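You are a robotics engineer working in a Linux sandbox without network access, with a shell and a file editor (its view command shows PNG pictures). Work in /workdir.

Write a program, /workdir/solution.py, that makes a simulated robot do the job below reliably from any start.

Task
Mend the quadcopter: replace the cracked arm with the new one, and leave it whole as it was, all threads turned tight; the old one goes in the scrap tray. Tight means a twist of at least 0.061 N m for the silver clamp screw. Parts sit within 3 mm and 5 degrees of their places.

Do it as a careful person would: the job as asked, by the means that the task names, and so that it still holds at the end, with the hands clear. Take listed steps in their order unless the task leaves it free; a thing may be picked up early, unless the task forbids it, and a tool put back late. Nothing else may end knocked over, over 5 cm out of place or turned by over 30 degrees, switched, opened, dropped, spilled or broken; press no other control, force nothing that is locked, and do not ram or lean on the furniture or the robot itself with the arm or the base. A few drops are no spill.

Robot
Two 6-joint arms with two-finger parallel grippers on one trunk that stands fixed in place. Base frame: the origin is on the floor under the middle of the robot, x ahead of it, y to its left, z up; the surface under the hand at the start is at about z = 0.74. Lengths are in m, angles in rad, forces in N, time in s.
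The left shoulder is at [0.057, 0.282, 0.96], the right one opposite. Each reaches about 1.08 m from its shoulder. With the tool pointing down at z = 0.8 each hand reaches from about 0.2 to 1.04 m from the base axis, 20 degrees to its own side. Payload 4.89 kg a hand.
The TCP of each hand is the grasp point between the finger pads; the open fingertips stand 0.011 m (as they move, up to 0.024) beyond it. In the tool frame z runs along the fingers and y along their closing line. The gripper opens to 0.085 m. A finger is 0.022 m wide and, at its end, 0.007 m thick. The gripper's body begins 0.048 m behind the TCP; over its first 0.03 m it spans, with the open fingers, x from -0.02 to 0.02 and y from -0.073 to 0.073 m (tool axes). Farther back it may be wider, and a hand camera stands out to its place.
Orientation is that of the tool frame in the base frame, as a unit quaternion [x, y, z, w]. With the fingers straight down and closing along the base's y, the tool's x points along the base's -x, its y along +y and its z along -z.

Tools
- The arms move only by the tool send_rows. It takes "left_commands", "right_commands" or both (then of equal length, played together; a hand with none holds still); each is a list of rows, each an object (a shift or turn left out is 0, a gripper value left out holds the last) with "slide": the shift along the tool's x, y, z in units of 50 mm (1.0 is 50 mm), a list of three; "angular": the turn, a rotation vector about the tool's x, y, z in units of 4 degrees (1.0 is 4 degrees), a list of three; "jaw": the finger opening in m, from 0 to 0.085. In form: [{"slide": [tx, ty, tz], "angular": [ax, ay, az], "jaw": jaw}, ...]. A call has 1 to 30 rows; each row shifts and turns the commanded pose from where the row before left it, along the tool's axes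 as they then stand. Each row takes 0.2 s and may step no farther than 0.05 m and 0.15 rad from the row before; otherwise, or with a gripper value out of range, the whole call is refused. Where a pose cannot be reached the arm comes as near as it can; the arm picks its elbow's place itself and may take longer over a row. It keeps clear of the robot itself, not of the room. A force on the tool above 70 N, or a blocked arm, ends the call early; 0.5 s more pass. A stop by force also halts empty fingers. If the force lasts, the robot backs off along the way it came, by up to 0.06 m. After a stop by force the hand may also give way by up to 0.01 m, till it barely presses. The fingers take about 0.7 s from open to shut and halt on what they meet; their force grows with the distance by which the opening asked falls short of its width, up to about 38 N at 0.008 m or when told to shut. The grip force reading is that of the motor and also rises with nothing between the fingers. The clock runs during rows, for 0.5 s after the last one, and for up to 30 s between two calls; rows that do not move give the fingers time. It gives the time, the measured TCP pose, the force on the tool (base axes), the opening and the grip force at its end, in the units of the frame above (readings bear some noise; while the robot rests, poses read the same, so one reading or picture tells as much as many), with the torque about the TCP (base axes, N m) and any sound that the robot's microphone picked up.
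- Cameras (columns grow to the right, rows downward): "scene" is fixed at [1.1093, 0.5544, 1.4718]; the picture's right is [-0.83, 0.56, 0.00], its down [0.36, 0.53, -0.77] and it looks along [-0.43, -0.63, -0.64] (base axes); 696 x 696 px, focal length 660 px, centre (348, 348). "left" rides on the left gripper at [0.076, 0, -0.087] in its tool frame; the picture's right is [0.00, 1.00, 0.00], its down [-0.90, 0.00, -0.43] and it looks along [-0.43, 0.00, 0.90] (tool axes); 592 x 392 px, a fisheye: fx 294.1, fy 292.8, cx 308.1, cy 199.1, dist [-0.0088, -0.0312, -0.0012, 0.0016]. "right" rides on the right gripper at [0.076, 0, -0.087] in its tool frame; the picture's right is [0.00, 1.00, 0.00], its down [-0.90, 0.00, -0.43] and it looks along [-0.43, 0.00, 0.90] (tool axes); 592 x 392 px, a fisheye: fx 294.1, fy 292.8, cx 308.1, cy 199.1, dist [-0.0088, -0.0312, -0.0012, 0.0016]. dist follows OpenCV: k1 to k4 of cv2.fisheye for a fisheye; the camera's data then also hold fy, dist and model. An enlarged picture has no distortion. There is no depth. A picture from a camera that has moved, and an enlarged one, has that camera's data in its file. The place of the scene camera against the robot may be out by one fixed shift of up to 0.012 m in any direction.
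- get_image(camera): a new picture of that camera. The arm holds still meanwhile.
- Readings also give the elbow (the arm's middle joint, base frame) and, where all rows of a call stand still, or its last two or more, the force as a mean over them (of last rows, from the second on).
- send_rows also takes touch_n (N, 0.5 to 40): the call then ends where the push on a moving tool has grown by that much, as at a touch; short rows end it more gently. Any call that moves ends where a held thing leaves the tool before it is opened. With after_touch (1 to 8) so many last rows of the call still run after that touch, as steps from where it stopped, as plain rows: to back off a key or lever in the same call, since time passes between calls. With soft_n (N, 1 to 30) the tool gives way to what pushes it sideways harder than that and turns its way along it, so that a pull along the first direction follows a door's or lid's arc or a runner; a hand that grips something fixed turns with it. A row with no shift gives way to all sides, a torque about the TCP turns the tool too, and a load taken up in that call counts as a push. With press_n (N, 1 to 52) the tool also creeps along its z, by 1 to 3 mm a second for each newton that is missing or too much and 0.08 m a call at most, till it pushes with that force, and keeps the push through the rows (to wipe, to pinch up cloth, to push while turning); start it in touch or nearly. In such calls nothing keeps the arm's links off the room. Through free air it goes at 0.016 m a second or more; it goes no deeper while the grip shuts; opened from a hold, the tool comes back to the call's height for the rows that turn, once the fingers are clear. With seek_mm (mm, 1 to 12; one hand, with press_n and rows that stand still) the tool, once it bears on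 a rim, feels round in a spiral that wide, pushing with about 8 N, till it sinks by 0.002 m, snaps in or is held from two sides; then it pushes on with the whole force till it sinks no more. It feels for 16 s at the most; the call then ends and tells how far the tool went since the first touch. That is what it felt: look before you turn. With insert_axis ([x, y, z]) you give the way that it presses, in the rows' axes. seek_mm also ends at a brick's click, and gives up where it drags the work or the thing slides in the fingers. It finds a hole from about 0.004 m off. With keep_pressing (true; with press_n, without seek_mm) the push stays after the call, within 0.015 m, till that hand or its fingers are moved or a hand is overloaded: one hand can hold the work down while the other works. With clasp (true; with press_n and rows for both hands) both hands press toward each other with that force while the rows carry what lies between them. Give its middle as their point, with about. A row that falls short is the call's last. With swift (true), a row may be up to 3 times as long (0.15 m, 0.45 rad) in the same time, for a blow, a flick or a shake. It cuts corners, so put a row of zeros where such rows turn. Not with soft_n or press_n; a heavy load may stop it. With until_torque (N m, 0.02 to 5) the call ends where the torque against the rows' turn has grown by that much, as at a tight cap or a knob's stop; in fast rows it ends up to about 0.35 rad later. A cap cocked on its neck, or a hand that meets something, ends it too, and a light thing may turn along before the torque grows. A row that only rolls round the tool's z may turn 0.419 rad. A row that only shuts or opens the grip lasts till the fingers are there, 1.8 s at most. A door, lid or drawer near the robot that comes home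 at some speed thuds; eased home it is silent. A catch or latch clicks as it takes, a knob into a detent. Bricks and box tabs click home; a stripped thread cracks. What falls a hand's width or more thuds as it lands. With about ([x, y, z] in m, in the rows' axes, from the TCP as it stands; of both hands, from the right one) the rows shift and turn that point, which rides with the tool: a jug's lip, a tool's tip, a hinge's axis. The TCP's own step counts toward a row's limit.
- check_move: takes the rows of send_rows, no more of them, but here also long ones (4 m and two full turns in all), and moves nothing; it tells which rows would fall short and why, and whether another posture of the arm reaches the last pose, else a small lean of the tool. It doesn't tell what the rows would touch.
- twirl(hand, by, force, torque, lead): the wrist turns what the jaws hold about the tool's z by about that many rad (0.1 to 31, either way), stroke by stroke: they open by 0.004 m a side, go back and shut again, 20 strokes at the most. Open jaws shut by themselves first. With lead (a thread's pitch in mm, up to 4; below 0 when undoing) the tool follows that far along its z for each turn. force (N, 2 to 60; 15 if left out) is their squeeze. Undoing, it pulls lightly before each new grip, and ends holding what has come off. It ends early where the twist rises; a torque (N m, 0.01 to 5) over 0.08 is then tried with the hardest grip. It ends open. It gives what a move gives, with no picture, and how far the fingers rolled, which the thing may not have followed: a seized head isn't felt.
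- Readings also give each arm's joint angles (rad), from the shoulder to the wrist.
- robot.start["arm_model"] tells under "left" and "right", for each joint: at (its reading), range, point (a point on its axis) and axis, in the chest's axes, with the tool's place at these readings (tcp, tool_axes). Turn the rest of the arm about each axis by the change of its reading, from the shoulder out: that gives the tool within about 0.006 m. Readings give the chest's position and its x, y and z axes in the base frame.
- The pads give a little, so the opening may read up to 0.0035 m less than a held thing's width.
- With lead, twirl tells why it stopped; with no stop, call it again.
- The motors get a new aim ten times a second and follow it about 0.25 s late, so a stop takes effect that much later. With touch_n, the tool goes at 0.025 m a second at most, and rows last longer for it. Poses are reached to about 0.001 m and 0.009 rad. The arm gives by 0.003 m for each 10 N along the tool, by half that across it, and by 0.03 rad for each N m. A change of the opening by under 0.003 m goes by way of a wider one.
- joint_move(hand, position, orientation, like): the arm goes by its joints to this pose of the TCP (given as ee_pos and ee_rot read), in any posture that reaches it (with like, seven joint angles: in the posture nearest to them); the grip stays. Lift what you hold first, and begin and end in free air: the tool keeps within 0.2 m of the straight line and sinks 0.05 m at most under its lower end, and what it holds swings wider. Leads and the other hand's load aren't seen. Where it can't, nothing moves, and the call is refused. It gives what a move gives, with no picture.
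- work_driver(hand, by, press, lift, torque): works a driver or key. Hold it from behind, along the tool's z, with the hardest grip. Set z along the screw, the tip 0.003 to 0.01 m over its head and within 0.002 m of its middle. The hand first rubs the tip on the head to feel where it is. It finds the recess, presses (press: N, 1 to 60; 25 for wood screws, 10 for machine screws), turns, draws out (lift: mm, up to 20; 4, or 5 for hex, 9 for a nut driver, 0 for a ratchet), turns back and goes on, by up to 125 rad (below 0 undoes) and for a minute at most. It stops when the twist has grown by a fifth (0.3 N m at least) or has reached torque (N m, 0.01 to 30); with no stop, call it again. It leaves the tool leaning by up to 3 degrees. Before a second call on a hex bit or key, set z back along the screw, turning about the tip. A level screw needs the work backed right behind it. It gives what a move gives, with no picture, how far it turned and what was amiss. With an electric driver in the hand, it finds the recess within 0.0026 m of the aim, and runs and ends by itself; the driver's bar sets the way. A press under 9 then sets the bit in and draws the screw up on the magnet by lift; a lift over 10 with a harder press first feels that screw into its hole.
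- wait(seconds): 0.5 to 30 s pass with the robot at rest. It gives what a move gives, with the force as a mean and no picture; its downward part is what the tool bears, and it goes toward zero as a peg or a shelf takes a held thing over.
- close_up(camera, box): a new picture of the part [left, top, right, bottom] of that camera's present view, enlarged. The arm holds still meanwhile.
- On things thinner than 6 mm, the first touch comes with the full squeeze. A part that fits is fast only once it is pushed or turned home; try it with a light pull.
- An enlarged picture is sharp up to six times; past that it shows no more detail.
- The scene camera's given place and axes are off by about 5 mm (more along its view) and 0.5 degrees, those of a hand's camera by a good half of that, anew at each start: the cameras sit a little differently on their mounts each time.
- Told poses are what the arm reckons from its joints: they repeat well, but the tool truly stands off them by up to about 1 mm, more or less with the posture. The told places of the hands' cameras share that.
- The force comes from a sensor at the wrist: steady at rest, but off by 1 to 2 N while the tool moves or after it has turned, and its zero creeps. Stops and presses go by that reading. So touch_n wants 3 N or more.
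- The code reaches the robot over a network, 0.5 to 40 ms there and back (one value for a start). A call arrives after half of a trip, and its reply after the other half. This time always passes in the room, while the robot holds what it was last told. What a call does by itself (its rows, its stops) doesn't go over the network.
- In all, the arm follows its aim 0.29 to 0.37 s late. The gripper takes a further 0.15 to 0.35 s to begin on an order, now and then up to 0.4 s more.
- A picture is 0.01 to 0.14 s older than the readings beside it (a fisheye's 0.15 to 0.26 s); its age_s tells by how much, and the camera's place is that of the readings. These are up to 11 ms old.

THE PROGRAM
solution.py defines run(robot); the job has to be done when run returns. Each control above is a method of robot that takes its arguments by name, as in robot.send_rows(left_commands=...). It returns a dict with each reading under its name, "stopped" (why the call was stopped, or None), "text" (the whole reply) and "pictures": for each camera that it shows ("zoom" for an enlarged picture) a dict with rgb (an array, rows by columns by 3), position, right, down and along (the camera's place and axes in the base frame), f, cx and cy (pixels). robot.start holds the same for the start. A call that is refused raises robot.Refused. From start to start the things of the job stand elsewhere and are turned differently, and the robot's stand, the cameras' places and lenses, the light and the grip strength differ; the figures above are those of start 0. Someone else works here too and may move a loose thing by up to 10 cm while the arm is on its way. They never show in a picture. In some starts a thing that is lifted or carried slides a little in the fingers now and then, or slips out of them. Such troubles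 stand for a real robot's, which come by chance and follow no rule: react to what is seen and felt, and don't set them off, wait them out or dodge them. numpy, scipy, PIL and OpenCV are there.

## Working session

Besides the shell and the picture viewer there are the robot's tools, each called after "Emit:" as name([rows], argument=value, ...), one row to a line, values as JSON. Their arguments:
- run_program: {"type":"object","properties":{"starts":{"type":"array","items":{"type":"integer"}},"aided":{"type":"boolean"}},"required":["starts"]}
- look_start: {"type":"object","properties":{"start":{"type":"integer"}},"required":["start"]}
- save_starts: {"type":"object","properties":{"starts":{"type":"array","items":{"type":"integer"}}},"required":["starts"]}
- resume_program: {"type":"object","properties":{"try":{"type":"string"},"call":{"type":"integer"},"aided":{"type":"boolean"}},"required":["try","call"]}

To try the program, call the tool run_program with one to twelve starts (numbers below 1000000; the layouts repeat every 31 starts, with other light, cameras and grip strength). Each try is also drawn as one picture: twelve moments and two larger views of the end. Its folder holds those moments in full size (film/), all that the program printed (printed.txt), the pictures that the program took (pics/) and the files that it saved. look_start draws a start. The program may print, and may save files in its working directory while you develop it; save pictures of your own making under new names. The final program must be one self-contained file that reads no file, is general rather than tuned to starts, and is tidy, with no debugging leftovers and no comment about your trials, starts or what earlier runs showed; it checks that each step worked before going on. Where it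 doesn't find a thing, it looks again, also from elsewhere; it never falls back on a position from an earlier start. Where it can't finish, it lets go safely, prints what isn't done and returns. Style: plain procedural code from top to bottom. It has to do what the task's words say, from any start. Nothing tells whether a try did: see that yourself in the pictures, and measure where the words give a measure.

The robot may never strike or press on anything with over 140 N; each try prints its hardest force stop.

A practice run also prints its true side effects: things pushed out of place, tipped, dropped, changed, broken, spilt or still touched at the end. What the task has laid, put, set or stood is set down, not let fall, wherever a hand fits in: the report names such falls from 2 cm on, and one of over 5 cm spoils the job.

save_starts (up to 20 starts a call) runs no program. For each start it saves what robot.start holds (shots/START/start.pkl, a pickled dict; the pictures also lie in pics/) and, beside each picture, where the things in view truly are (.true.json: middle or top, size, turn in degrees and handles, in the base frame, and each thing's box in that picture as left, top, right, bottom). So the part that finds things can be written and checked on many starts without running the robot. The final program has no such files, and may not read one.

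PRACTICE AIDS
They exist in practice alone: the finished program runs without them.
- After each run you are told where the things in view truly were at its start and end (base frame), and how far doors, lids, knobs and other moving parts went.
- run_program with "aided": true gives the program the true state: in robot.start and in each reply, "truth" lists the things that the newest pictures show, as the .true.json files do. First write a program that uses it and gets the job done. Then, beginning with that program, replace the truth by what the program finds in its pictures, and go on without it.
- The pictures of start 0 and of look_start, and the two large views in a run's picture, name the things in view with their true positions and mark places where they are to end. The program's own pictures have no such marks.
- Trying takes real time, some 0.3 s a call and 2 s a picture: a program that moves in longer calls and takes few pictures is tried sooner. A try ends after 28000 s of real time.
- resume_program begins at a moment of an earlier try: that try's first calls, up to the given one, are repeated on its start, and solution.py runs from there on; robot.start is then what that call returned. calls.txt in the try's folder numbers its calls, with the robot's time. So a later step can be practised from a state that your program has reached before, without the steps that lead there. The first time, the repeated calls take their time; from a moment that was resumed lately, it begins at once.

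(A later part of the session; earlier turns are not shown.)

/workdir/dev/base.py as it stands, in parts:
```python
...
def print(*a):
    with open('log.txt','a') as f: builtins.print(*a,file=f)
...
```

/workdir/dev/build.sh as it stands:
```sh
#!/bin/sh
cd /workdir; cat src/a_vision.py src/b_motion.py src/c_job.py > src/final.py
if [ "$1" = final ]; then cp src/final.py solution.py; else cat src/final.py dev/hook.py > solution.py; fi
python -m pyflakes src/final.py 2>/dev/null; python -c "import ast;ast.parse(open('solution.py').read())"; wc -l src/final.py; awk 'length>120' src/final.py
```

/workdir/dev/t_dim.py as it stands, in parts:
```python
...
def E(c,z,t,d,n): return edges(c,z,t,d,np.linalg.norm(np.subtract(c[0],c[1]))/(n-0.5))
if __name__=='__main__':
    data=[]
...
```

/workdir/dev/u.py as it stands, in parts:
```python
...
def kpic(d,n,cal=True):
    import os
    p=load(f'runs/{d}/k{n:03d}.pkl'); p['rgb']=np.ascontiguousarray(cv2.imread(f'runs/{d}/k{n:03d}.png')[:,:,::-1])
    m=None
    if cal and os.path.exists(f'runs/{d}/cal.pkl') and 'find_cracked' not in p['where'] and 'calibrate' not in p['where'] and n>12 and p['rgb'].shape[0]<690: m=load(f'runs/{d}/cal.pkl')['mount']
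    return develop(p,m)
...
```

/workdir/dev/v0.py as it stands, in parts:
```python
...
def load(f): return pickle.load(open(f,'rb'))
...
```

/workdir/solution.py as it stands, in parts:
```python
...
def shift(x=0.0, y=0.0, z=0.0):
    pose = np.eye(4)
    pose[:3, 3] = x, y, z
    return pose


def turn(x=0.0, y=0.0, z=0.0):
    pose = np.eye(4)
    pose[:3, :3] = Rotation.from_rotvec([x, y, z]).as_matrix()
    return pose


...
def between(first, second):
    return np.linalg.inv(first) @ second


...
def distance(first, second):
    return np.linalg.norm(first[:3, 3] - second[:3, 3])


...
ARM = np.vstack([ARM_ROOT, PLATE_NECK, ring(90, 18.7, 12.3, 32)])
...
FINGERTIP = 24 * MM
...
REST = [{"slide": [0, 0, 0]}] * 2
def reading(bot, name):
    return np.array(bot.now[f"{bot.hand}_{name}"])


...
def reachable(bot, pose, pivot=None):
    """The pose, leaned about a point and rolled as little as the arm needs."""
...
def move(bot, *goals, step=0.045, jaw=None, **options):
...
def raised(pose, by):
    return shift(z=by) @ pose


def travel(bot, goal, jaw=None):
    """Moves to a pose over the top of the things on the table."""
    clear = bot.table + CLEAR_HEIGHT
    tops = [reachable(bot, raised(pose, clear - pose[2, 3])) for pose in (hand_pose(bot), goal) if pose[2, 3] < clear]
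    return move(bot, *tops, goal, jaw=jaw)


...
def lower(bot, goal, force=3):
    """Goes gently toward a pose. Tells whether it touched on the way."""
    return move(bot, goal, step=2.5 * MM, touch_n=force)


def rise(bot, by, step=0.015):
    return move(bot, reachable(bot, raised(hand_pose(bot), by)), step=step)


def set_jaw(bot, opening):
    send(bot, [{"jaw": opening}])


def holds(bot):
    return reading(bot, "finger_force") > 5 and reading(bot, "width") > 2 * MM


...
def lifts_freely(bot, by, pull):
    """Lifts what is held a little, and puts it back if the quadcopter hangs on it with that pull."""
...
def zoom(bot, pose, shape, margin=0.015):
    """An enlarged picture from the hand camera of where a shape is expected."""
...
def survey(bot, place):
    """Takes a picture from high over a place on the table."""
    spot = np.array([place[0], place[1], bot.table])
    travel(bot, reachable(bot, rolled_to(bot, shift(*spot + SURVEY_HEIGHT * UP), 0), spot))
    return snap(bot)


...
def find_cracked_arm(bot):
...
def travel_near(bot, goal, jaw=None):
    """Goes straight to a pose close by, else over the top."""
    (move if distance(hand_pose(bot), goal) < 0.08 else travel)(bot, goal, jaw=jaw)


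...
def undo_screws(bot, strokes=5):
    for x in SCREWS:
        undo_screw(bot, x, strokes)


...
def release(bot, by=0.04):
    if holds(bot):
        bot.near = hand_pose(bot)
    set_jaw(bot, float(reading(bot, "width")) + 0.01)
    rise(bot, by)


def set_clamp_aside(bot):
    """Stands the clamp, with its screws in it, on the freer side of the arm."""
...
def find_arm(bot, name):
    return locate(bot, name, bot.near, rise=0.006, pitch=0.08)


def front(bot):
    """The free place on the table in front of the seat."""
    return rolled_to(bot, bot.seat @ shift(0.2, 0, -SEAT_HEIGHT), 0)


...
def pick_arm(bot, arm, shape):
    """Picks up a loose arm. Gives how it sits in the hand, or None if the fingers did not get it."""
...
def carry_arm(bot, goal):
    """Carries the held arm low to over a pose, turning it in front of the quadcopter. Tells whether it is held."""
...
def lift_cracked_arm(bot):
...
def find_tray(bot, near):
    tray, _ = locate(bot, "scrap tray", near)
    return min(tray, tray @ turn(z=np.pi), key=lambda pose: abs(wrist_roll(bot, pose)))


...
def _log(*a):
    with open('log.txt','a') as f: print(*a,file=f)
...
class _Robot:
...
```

View /workdir/dev/t.png

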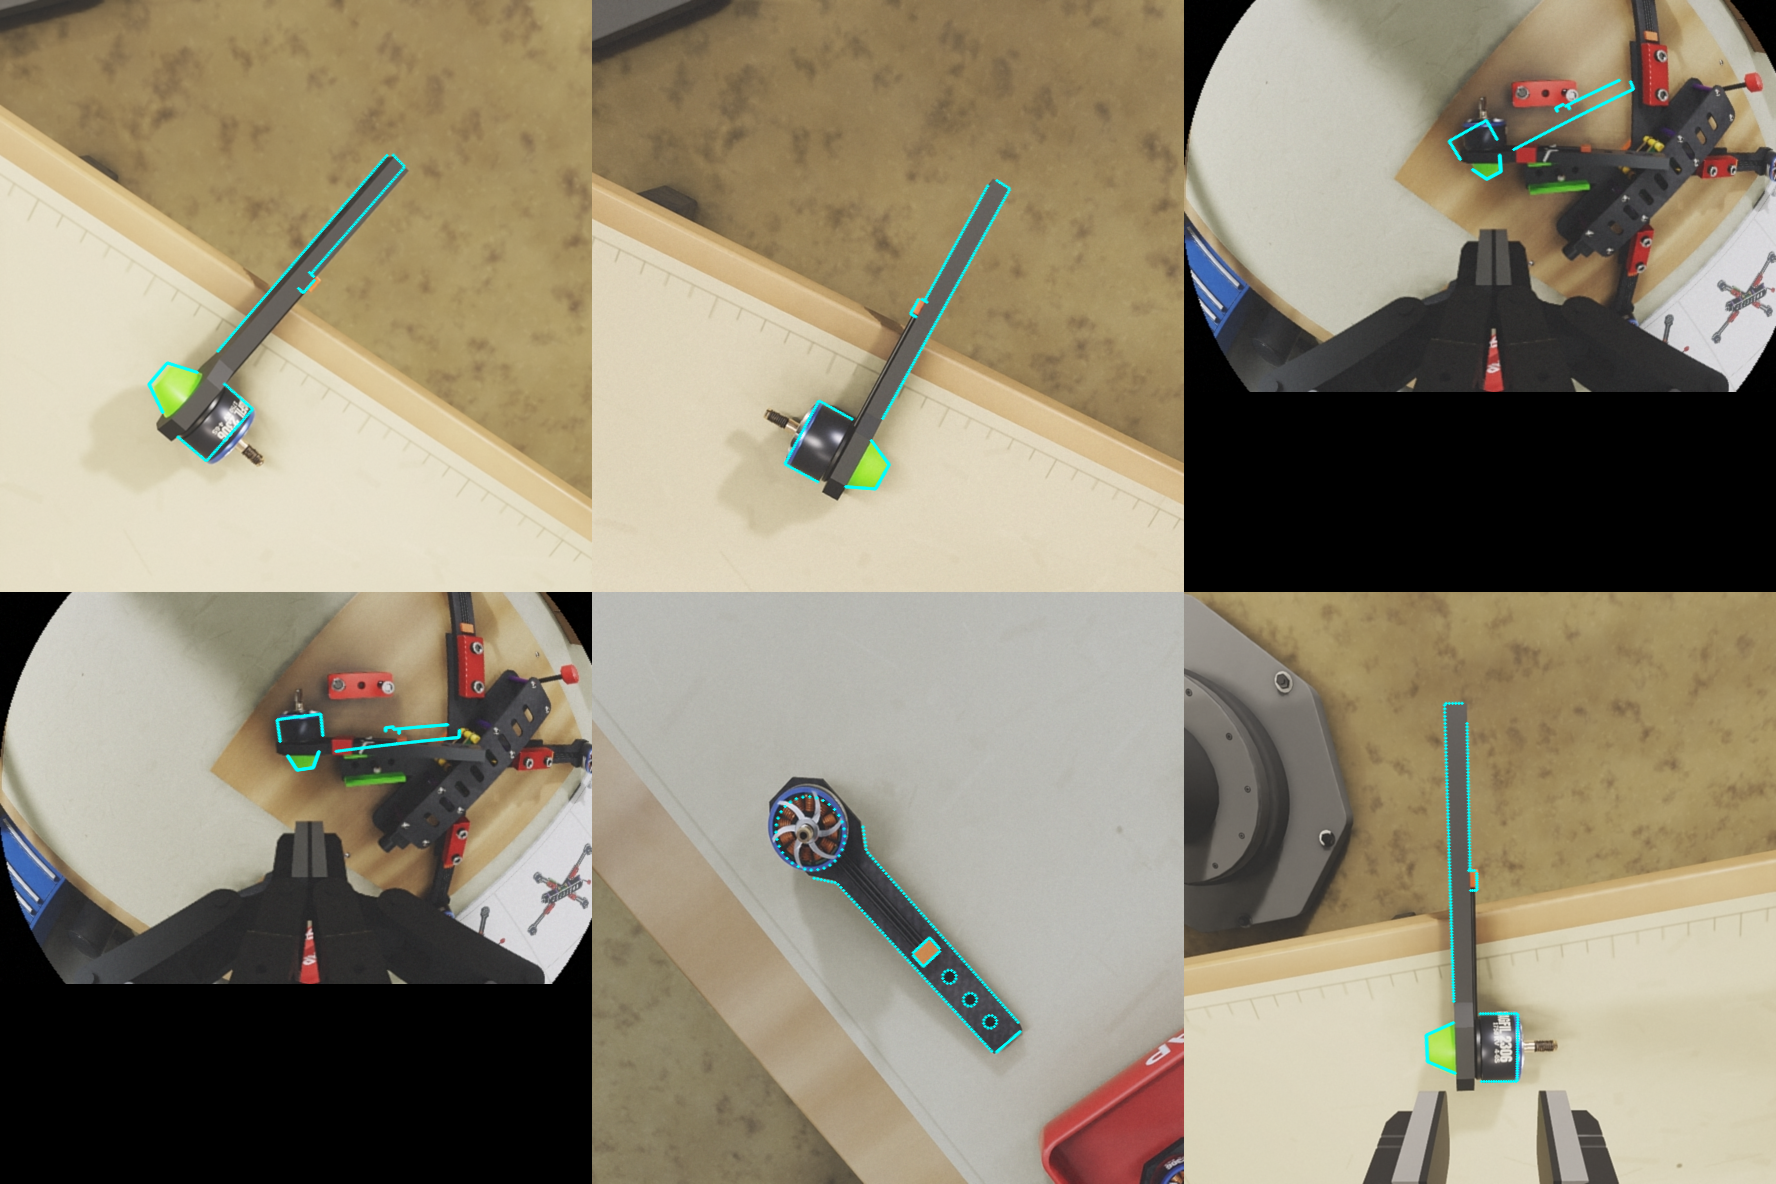

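```bash
cd /workdir; cat > dev/exp2.py <<'E'

def _exp(robot):
    bot = SimpleNamespace(robot=robot, now=robot.start, hand="left", mount=np.eye(4), table=0.74, avoid=(), near=None)
    rng=np.random.default_rng(int(abs(robot.start['left_ee_pos'][0])*1e5)); U=rng.uniform
    find_cracked_arm(bot); undo_screws(bot); set_clamp_aside(bot)
    tray=find_tray(bot,None); lift_cracked_arm(bot); D=[]
    for name in ('cracked arm','new arm'):
        if name=='new arm':
            bot.near=front(bot); arm,lie=find_arm(bot,name); pick_arm(bot,arm,lie.shape)
        for k in range(3):
            if not holds(bot): break
            if U()<0.72: spot=bot.seat@shift(U(0.04,0.075),U(-0.006,0.006),U(0.04,0.06))@turn(z=U(-0.1,0.2))
            else: spot=tray@shift(U(-0.04,0.04),rng.choice([-1,1])*U(0.02,0.05),0.08); spot=max((spot,tray@shift(0,-between(tray,spot)[1,3],0.08)),key=lambda T:-distance(T,front(bot)))@turn(z=U(-1.2,1.2))
            travel_near(bot,reachable(bot,raised(spot,0.01))); move(bot,reachable(bot,spot@turn(x=U(-0.15,0.15),y=U(0,0.25))))
            set_jaw(bot,0.03); rise(bot,0.05)
            p=survey(bot,spot[:3,3]); t=[t for t in p['truth'] if t['name']==name and 'centre' in t]
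            if not t or t[0]['centre'][2]<0.7: break
            t=t[0]; _log('   REST',t); T=shift(*t['centre'])@turn(z=np.radians(t['yaw'])); A=T@shift(-0.041)
            ids=[p['id'],survey(bot,T[:3,3])['id'],zoom(bot,A,ARM,0.035)['id']]
            for dx in (0.16,0.07):
                travel(bot,reachable(bot,raised(A@shift(dx),bot.table+0.13-A[2,3])),jaw=0.036); ids.append(zoom(bot,A,ARM)['id'])
            D.append(dict(name=name,ids=ids,t=t,seat=bot.seat,avoid=bot.avoid,table=bot.table)); _pk.dump(D,open('D.pkl','wb'))
            for du in (0.01,0.0,0.02):
                g=reachable(bot,T@shift(du,0,FINGERTIP-(0.017 if t['tilt']<45 else 0.004)))
                move(bot,raised(g,0.04),jaw=0.034); 
                if lower(bot,g): rise(bot,0.001)
                set_jaw(bot,0.0)
                if holds(bot) and reading(bot,'width')<0.019 and lifts_freely(bot,0.008,3.5): rise(bot,0.06); break
                set_jaw(bot,0.034); rise(bot,0.04)
        if holds(bot) and name=='cracked arm':
            down=reachable(bot,tray@shift(0,0,0.035)); carry_arm(bot,down); lower(bot,raised(down,-0.02)); release(bot,0.06)
def run(robot):
    try: _exp(_Robot(robot))
    except RuntimeError as e: print(e)
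E
dev/build.sh; cat dev/exp2.py >> solution.py
```

```text
1055 src/final.py
```

Emit:
run_program(starts=[6,7,8,14,15,16,18,19,20,21,22,27], aided=true)

```text
start 6: the program ran to its end; ended at 375 s after 192 calls; force stops 0; side effects: ra arm is still touched; picture: runs/013_start6/film.png
truly, at the start (base frame, m): new arm middle [0.638, 0.006, 0.761], turned -51.0 degrees; red arm clamp middle [0.895, 0.125, 0.769], turned 180.0 degrees; silver clamp screw middle [0.908, 0.125, 0.766], turned -135.0 degrees; silver clamp screw middle [0.882, 0.125, 0.766], turned -135.0 degrees; cracked arm middle [0.854, 0.125, 0.772], turned 180.0 degrees; scrap tray top [0.777, -0.119, 0.744], turned -121.0 degrees; scrap tray middle [0.777, -0.119, 0.755], turned -121.0 degrees
truly, at the end (base frame, m): new arm middle [0.813, 0.103, 0.844], turned -161.0 degrees; red arm clamp middle [0.889, 0.181, 0.751], turned -179.0 degrees; silver clamp screw middle [0.902, 0.182, 0.759], turned 42.0 degrees; silver clamp screw middle [0.876, 0.181, 0.759], turned 56.0 degrees; cracked arm middle [0.876, 0.139, 0.771], turned -163.0 degrees; scrap tray top [0.777, -0.118, 0.744], turned -121.0 degrees; long-range quadcopter middle [0.964, 0.125, 0.778], turned -136.0 degrees; scrap tray middle [0.777, -0.118, 0.755], turned -121.0 degrees; yellow hex driver middle [1.116, 0.263, 0.815], turned -135.0 degrees; leaflet middle [1.148, -0.077, 0.873], turned -133.0 degrees

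start 7: the program ran to its end; ended at 448 s after 236 calls; force stops 0; side effects: ra arm is still touched; picture: runs/013_start7/film.png
truly, at the start (base frame, m): new arm middle [0.623, -0.002, 0.761], turned -114.0 degrees; red arm clamp middle [0.824, 0.054, 0.769], turned 180.0 degrees; cracked arm middle [0.783, 0.054, 0.772], turned 180.0 degrees; scrap tray top [0.76, -0.175, 0.744], turned 26.0 degrees; scrap tray middle [0.76, -0.175, 0.755], turned 26.0 degrees; yellow hex driver middle [1.045, 0.192, 0.815], turned -135.0 degrees; long-range quadcopter middle [0.893, 0.054, 0.778], turned -135.0 degrees
truly, at the end (base frame, m): new arm middle [0.776, -0.176, 0.85], turned 94.0 degrees; red arm clamp middle [0.814, 0.131, 0.751], turned -161.0 degrees; silver clamp screw middle [0.827, 0.136, 0.76], turned 36.0 degrees; silver clamp screw middle [0.802, 0.128, 0.76], turned 29.0 degrees; cracked arm middle [0.742, -0.168, 0.756], turned 25.0 degrees; scrap tray top [0.76, -0.175, 0.744], turned 26.0 degrees; scrap tray middle [0.76, -0.175, 0.755], turned 26.0 degrees; leaflet middle [1.034, -0.191, 0.873], turned -137.0 degrees; long-range quadcopter middle [0.893, 0.054, 0.778], turned -134.0 degrees

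start 8: the program ran to its end; ended at 336 s after 175 calls; force stops 0; side effects: none; picture: runs/013_start8/film.png
truly, at the start (base frame, m): new arm middle [0.629, -0.016, 0.761], turned 120.0 degrees; red arm clamp middle [0.824, 0.054, 0.769], turned 180.0 degrees; silver clamp screw middle [0.837, 0.054, 0.766], turned -135.0 degrees; silver clamp screw middle [0.811, 0.054, 0.766], turned -135.0 degrees; cracked arm middle [0.783, 0.054, 0.772], turned 180.0 degrees; scrap tray top [0.793, -0.19, 0.744], turned -135.0 degrees; scrap tray middle [0.793, -0.19, 0.755], turned -135.0 degrees
truly, at the end (base frame, m): new arm middle [0.773, 0.088, 0.757], turned -172.0 degrees; red arm clamp middle [0.818, 0.11, 0.751], turned 176.0 degrees; silver clamp screw middle [0.83, 0.109, 0.759], turned 23.0 degrees; silver clamp screw middle [0.804, 0.111, 0.759], turned 43.0 degrees; cracked arm middle [0.793, 0.111, 0.754], turned 174.0 degrees; scrap tray top [0.793, -0.19, 0.744], turned -135.0 degrees; long-range quadcopter middle [0.893, 0.054, 0.778], turned -134.0 degrees; scrap tray middle [0.793, -0.19, 0.755], turned -135.0 degrees; yellow hex driver middle [1.045, 0.192, 0.815], turned -135.0 degrees; leaflet middle [1.036, -0.192, 0.873], turned -136.0 degrees

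start 14: the program ran to its end; ended at 440 s after 231 calls; force stops 0; side effects: ra arm is still touched; picture: runs/013_start14/film.png
truly, at the start (base frame, m): new arm middle [0.703, 0.005, 0.761], turned -7.0 degrees; red arm clamp middle [0.895, 0.125, 0.769], turned 180.0 degrees; silver clamp screw middle [0.882, 0.125, 0.766], turned -135.0 degrees; cracked arm middle [0.854, 0.125, 0.772], turned 180.0 degrees; scrap tray top [0.827, -0.098, 0.744], turned 43.0 degrees; scrap tray middle [0.827, -0.098, 0.755], turned 43.0 degrees
truly, at the end (base frame, m): new arm middle [0.862, 0.125, 0.835], turned -172.0 degrees; red arm clamp middle [0.889, 0.183, 0.751], turned -176.0 degrees; silver clamp screw middle [0.903, 0.183, 0.759], turned 53.0 degrees; silver clamp screw middle [0.877, 0.182, 0.759], turned 51.0 degrees; cracked arm middle [0.871, 0.153, 0.767], turned -175.0 degrees; scrap tray top [0.827, -0.098, 0.744], turned 43.0 degrees; long-range quadcopter middle [0.964, 0.125, 0.778], turned -136.0 degrees; scrap tray middle [0.827, -0.098, 0.755], turned 43.0 degrees; yellow hex driver middle [1.116, 0.263, 0.815], turned -135.0 degrees; leaflet middle [1.145, -0.05, 0.873], turned -137.0 degrees

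start 15: the program ran to its end; ended at 411 s after 207 calls; force stops 0; side effects: none; picture: runs/013_start15/film.png
truly, at the start (base frame, m): new arm middle [0.76, 0.001, 0.761], turned -33.0 degrees; red arm clamp middle [0.859, 0.09, 0.769], turned 180.0 degrees; silver clamp screw middle [0.872, 0.09, 0.766], turned -135.0 degrees; silver clamp screw middle [0.846, 0.09, 0.766], turned -135.0 degrees; cracked arm middle [0.818, 0.09, 0.772], turned 180.0 degrees; scrap tray top [0.789, -0.179, 0.744], turned -132.0 degrees; scrap tray middle [0.789, -0.179, 0.755], turned -132.0 degrees
truly, at the end (base frame, m): new arm middle [0.787, -0.157, 0.756], turned 53.0 degrees; red arm clamp middle [0.859, 0.16, 0.751], turned 169.0 degrees; silver clamp screw middle [0.873, 0.159, 0.76], turned 61.0 degrees; silver clamp screw middle [0.847, 0.164, 0.76], turned 21.0 degrees; cracked arm middle [0.79, -0.194, 0.756], turned 43.0 degrees; scrap tray top [0.789, -0.178, 0.744], turned -132.0 degrees; scrap tray middle [0.789, -0.178, 0.755], turned -132.0 degrees; leaflet middle [1.071, -0.14, 0.873], turned -135.0 degrees; long-range quadcopter middle [0.933, 0.082, 0.785], turned -132.0 degrees

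start 16: the program ran to its end; ended at 442 s after 233 calls; force stops 0; side effects: ra arm is still touched; picture: runs/013_start16/film.png
truly, at the start (base frame, m): new arm middle [0.608, -0.085, 0.761], turned -60.0 degrees; red arm clamp middle [0.824, 0.054, 0.769], turned 180.0 degrees; silver clamp screw middle [0.837, 0.054, 0.766], turned -135.0 degrees; silver clamp screw middle [0.811, 0.054, 0.766], turned -135.0 degrees; cracked arm middle [0.783, 0.054, 0.772], turned 180.0 degrees; scrap tray top [0.762, -0.191, 0.744], turned -148.0 degrees; scrap tray middle [0.762, -0.191, 0.755], turned -148.0 degrees; yellow hex driver middle [1.045, 0.192, 0.815], turned -135.0 degrees; long-range quadcopter middle [0.893, 0.054, 0.778], turned -135.0 degrees
truly, at the end (base frame, m): new arm middle [0.796, 0.05, 0.842], turned -158.0 degrees; red arm clamp middle [0.818, 0.117, 0.751], turned -174.0 degrees; silver clamp screw middle [0.831, 0.12, 0.76], turned 41.0 degrees; silver clamp screw middle [0.805, 0.117, 0.76], turned 2.0 degrees; cracked arm middle [0.755, -0.208, 0.756], turned 30.0 degrees; scrap tray top [0.762, -0.191, 0.744], turned -148.0 degrees; long-range quadcopter middle [0.893, 0.054, 0.778], turned -136.0 degrees; scrap tray middle [0.762, -0.191, 0.755], turned -148.0 degrees; yellow hex driver middle [1.045, 0.192, 0.815], turned -135.0 degrees; leaflet middle [1.034, -0.181, 0.873], turned -136.0 degrees

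start 18: the program ran to its end; ended at 380 s after 197 calls; force stops 0; side effects: ra arm is still touched; picture: runs/013_start18/film.png
truly, at the start (base frame, m): new arm middle [0.686, 0.053, 0.761], turned 121.0 degrees; red arm clamp middle [0.859, 0.09, 0.769], turned 180.0 degrees; silver clamp screw middle [0.872, 0.09, 0.766], turned -135.0 degrees; silver clamp screw middle [0.846, 0.09, 0.766], turned -135.0 degrees; cracked arm middle [0.818, 0.09, 0.772], turned 180.0 degrees; scrap tray top [0.796, -0.186, 0.744], turned -112.0 degrees; scrap tray middle [0.796, -0.186, 0.755], turned -112.0 degrees
truly, at the end (base frame, m): new arm middle [0.826, 0.067, 0.826], turned -176.0 degrees; red arm clamp middle [0.852, 0.15, 0.751], turned -157.0 degrees; silver clamp screw middle [0.864, 0.157, 0.76], turned 46.0 degrees; silver clamp screw middle [0.841, 0.144, 0.759], turned 48.0 degrees; cracked arm middle [0.837, 0.143, 0.757], turned -172.0 degrees; scrap tray top [0.796, -0.186, 0.744], turned -112.0 degrees; long-range quadcopter middle [0.936, 0.076, 0.785], turned -122.0 degrees; scrap tray middle [0.796, -0.186, 0.755], turned -112.0 degrees; yellow hex driver middle [1.081, 0.227, 0.815], turned -135.0 degrees; leaflet middle [1.16, -0.057, 0.873], turned -137.0 degrees

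start 19: the program ran to its end; ended at 474 s after 254 calls; force stops 0; side effects: none; picture: runs/013_start19/film.png
truly, at the start (base frame, m): new arm middle [0.619, -0.074, 0.761], turned 16.0 degrees; red arm clamp middle [0.824, -0.016, 0.769], turned 180.0 degrees; silver clamp screw middle [0.837, -0.016, 0.766], turned -135.0 degrees; silver clamp screw middle [0.811, -0.016, 0.766], turned -135.0 degrees; cracked arm middle [0.783, -0.016, 0.772], turned 180.0 degrees; scrap tray top [0.748, -0.249, 0.744], turned -145.0 degrees; scrap tray middle [0.748, -0.249, 0.755], turned -145.0 degrees; long-range quadcopter middle [0.893, -0.016, 0.778], turned -135.0 degrees
truly, at the end (base frame, m): new arm middle [0.673, -0.176, 0.754], turned 14.0 degrees; red arm clamp middle [0.818, 0.04, 0.751], turned -179.0 degrees; silver clamp screw middle [0.831, 0.042, 0.76], turned 44.0 degrees; silver clamp screw middle [0.805, 0.041, 0.76], turned 40.0 degrees; cracked arm middle [0.7, -0.186, 0.779], turned 137.0 degrees; scrap tray top [0.749, -0.25, 0.744], turned -145.0 degrees; scrap tray middle [0.749, -0.25, 0.755], turned -145.0 degrees; long-range quadcopter middle [0.893, -0.017, 0.778], turned -134.0 degrees; leaflet middle [1.048, -0.239, 0.873], turned -134.0 degrees

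start 20: the program ran to its end; ended at 466 s after 243 calls; force stops 0; side effects: none; picture: runs/013_start20/film.png
truly, at the start (base frame, m): new arm middle [0.664, -0.105, 0.761], turned 96.0 degrees; red arm clamp middle [0.859, 0.019, 0.769], turned 180.0 degrees; silver clamp screw middle [0.872, 0.019, 0.766], turned -135.0 degrees; silver clamp screw middle [0.846, 0.019, 0.766], turned -135.0 degrees; cracked arm middle [0.818, 0.019, 0.772], turned 180.0 degrees; scrap tray top [0.789, -0.219, 0.744], turned -135.0 degrees; scrap tray middle [0.789, -0.219, 0.755], turned -135.0 degrees
truly, at the end (base frame, m): new arm middle [0.811, -0.037, 0.764], turned -103.0 degrees; red arm clamp middle [0.853, 0.073, 0.751], turned -179.0 degrees; silver clamp screw middle [0.865, 0.073, 0.759], turned 41.0 degrees; silver clamp screw middle [0.839, 0.073, 0.759], turned 40.0 degrees; cracked arm middle [0.768, -0.227, 0.756], turned 44.0 degrees; scrap tray top [0.789, -0.219, 0.744], turned -135.0 degrees; scrap tray middle [0.789, -0.219, 0.755], turned -135.0 degrees; long-range quadcopter middle [0.94, 0.011, 0.785], turned -127.0 degrees; leaflet middle [1.075, -0.2, 0.873], turned -134.0 degrees; yellow hex driver middle [1.08, 0.157, 0.815], turned -135.0 degrees

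start 21: the program ran to its end; ended at 354 s after 176 calls; force stops 0; side effects: none; picture: runs/013_start21/film.png
truly, at the start (base frame, m): new arm middle [0.687, -0.065, 0.761], turned 78.0 degrees; red arm clamp middle [0.859, 0.09, 0.769], turned 180.0 degrees; silver clamp screw middle [0.872, 0.09, 0.766], turned -135.0 degrees; silver clamp screw middle [0.846, 0.09, 0.766], turned -135.0 degrees; cracked arm middle [0.818, 0.09, 0.772], turned 180.0 degrees; scrap tray top [0.778, -0.162, 0.744], turned -145.0 degrees; scrap tray middle [0.778, -0.162, 0.755], turned -145.0 degrees
truly, at the end (base frame, m): new arm middle [0.847, 0.076, 0.77], turned -154.0 degrees; red arm clamp middle [0.855, 0.147, 0.751], turned -178.0 degrees; silver clamp screw middle [0.868, 0.147, 0.759], turned 48.0 degrees; silver clamp screw middle [0.843, 0.146, 0.759], turned 46.0 degrees; cracked arm middle [0.837, 0.142, 0.757], turned -172.0 degrees; scrap tray top [0.778, -0.162, 0.744], turned -145.0 degrees; long-range quadcopter middle [0.928, 0.089, 0.778], turned -134.0 degrees; scrap tray middle [0.778, -0.162, 0.755], turned -145.0 degrees; yellow hex driver middle [1.081, 0.227, 0.815], turned -135.0 degrees; leaflet middle [1.131, -0.097, 0.873], turned -137.0 degrees

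start 22: the program ran to its end; ended at 410 s after 219 calls; force stops 0; side effects: none; picture: runs/013_start22/film.png
truly, at the start (base frame, m): new arm middle [0.583, -0.125, 0.761], turned 95.0 degrees; red arm clamp middle [0.644, 0.071, 0.769], turned -135.0 degrees; silver clamp screw middle [0.653, 0.08, 0.766], turned -90.0 degrees; silver clamp screw middle [0.635, 0.062, 0.766], turned -90.0 degrees; cracked arm middle [0.615, 0.042, 0.772], turned -135.0 degrees; scrap tray top [0.758, -0.134, 0.744], turned -101.0 degrees; yellow hex driver middle [0.703, 0.325, 0.815], turned -90.0 degrees; scrap tray middle [0.758, -0.134, 0.755], turned -101.0 degrees; long-range quadcopter middle [0.693, 0.12, 0.778], turned -90.0 degrees; white cell collar middle [0.673, 0.595, 0.744], turned -87.0 degrees; contact board middle [0.738, 0.595, 0.749], turned 88.0 degrees
truly, at the end (base frame, m): new arm middle [0.606, 0.034, 0.772], turned -135.0 degrees; red arm clamp middle [0.602, 0.106, 0.751], turned -135.0 degrees; silver clamp screw middle [0.613, 0.116, 0.76], turned 106.0 degrees; silver clamp screw middle [0.592, 0.097, 0.759], turned 109.0 degrees; cracked arm middle [0.752, -0.11, 0.756], turned -103.0 degrees; scrap tray top [0.758, -0.134, 0.744], turned -101.0 degrees; long-range quadcopter middle [0.693, 0.12, 0.778], turned -90.0 degrees; scrap tray middle [0.758, -0.134, 0.755], turned -101.0 degrees; yellow hex driver middle [0.703, 0.325, 0.815], turned -90.0 degrees; leaflet middle [0.958, 0.11, 0.873], turned -88.0 degrees

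start 27: the program ran to its end; ended at 462 s after 249 calls; force stops 0; side effects: ra arm is still touched; picture: runs/013_start27/film.png
truly, at the start (base frame, m): new arm middle [0.736, -0.011, 0.766], turned -177.0 degrees; red arm clamp middle [0.895, 0.125, 0.769], turned 180.0 degrees; cracked arm middle [0.854, 0.125, 0.772], turned 180.0 degrees; scrap tray top [0.818, -0.162, 0.744], turned -135.0 degrees; scrap tray middle [0.818, -0.162, 0.755], turned -135.0 degrees
truly, at the end (base frame, m): new arm middle [0.86, 0.165, 0.825], turned -162.0 degrees; red arm clamp middle [0.887, 0.185, 0.751], turned -163.0 degrees; silver clamp screw middle [0.899, 0.19, 0.76], turned 39.0 degrees; silver clamp screw middle [0.873, 0.181, 0.76], turned 49.0 degrees; cracked arm middle [0.801, -0.163, 0.756], turned 44.0 degrees; scrap tray top [0.818, -0.162, 0.744], turned -135.0 degrees; long-range quadcopter middle [0.964, 0.125, 0.778], turned -134.0 degrees; yellow hex driver middle [1.116, 0.263, 0.815], turned -135.0 degrees; scrap tray middle [0.818, -0.162, 0.755], turned -135.0 degrees; leaflet middle [1.16, -0.043, 0.873], turned -134.0 degrees
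```

```bash
cd /workdir; cat > dev/drops.py <<'E'
from u import *
S=[]
for d in sorted(glob.glob('runs/013_*/D.pkl'),key=lambda s:int(s.split('start')[1][:-6])):
    for r in load(d): r['run']=d.split('/')[1]; S.append(r)
def grid(ims,cols,size,path='dev/t.png'):
    ims=[cv2.resize(i,(size,size),interpolation=cv2.INTER_AREA) for i in ims]
    for k,i in enumerate(ims): pass
    while len(ims)%cols: ims.append(ims[0]*0)
    cv2.imwrite(path,np.vstack([np.hstack(ims[i:i+cols]) for i in range(0,len(ims),cols)])[:,:,::-1])
def tag(im,s):
    im=np.ascontiguousarray(im).copy(); cv2.rectangle(im,(0,0),(26*len(s),44),(0,0,0),-1); cv2.putText(im,s,(2,36),0,1.3,(255,255,0),3); return im
if __name__=='__main__':
    print(len(S))
    grid([tag(kpic(r['run'],r['ids'][4])['rgb'][40:-40,40:-40],f"{k} t{r['t']['tilt']}") for k,r in enumerate(S)],9,215)
E
python dev/drops.py
```

```text
56
```

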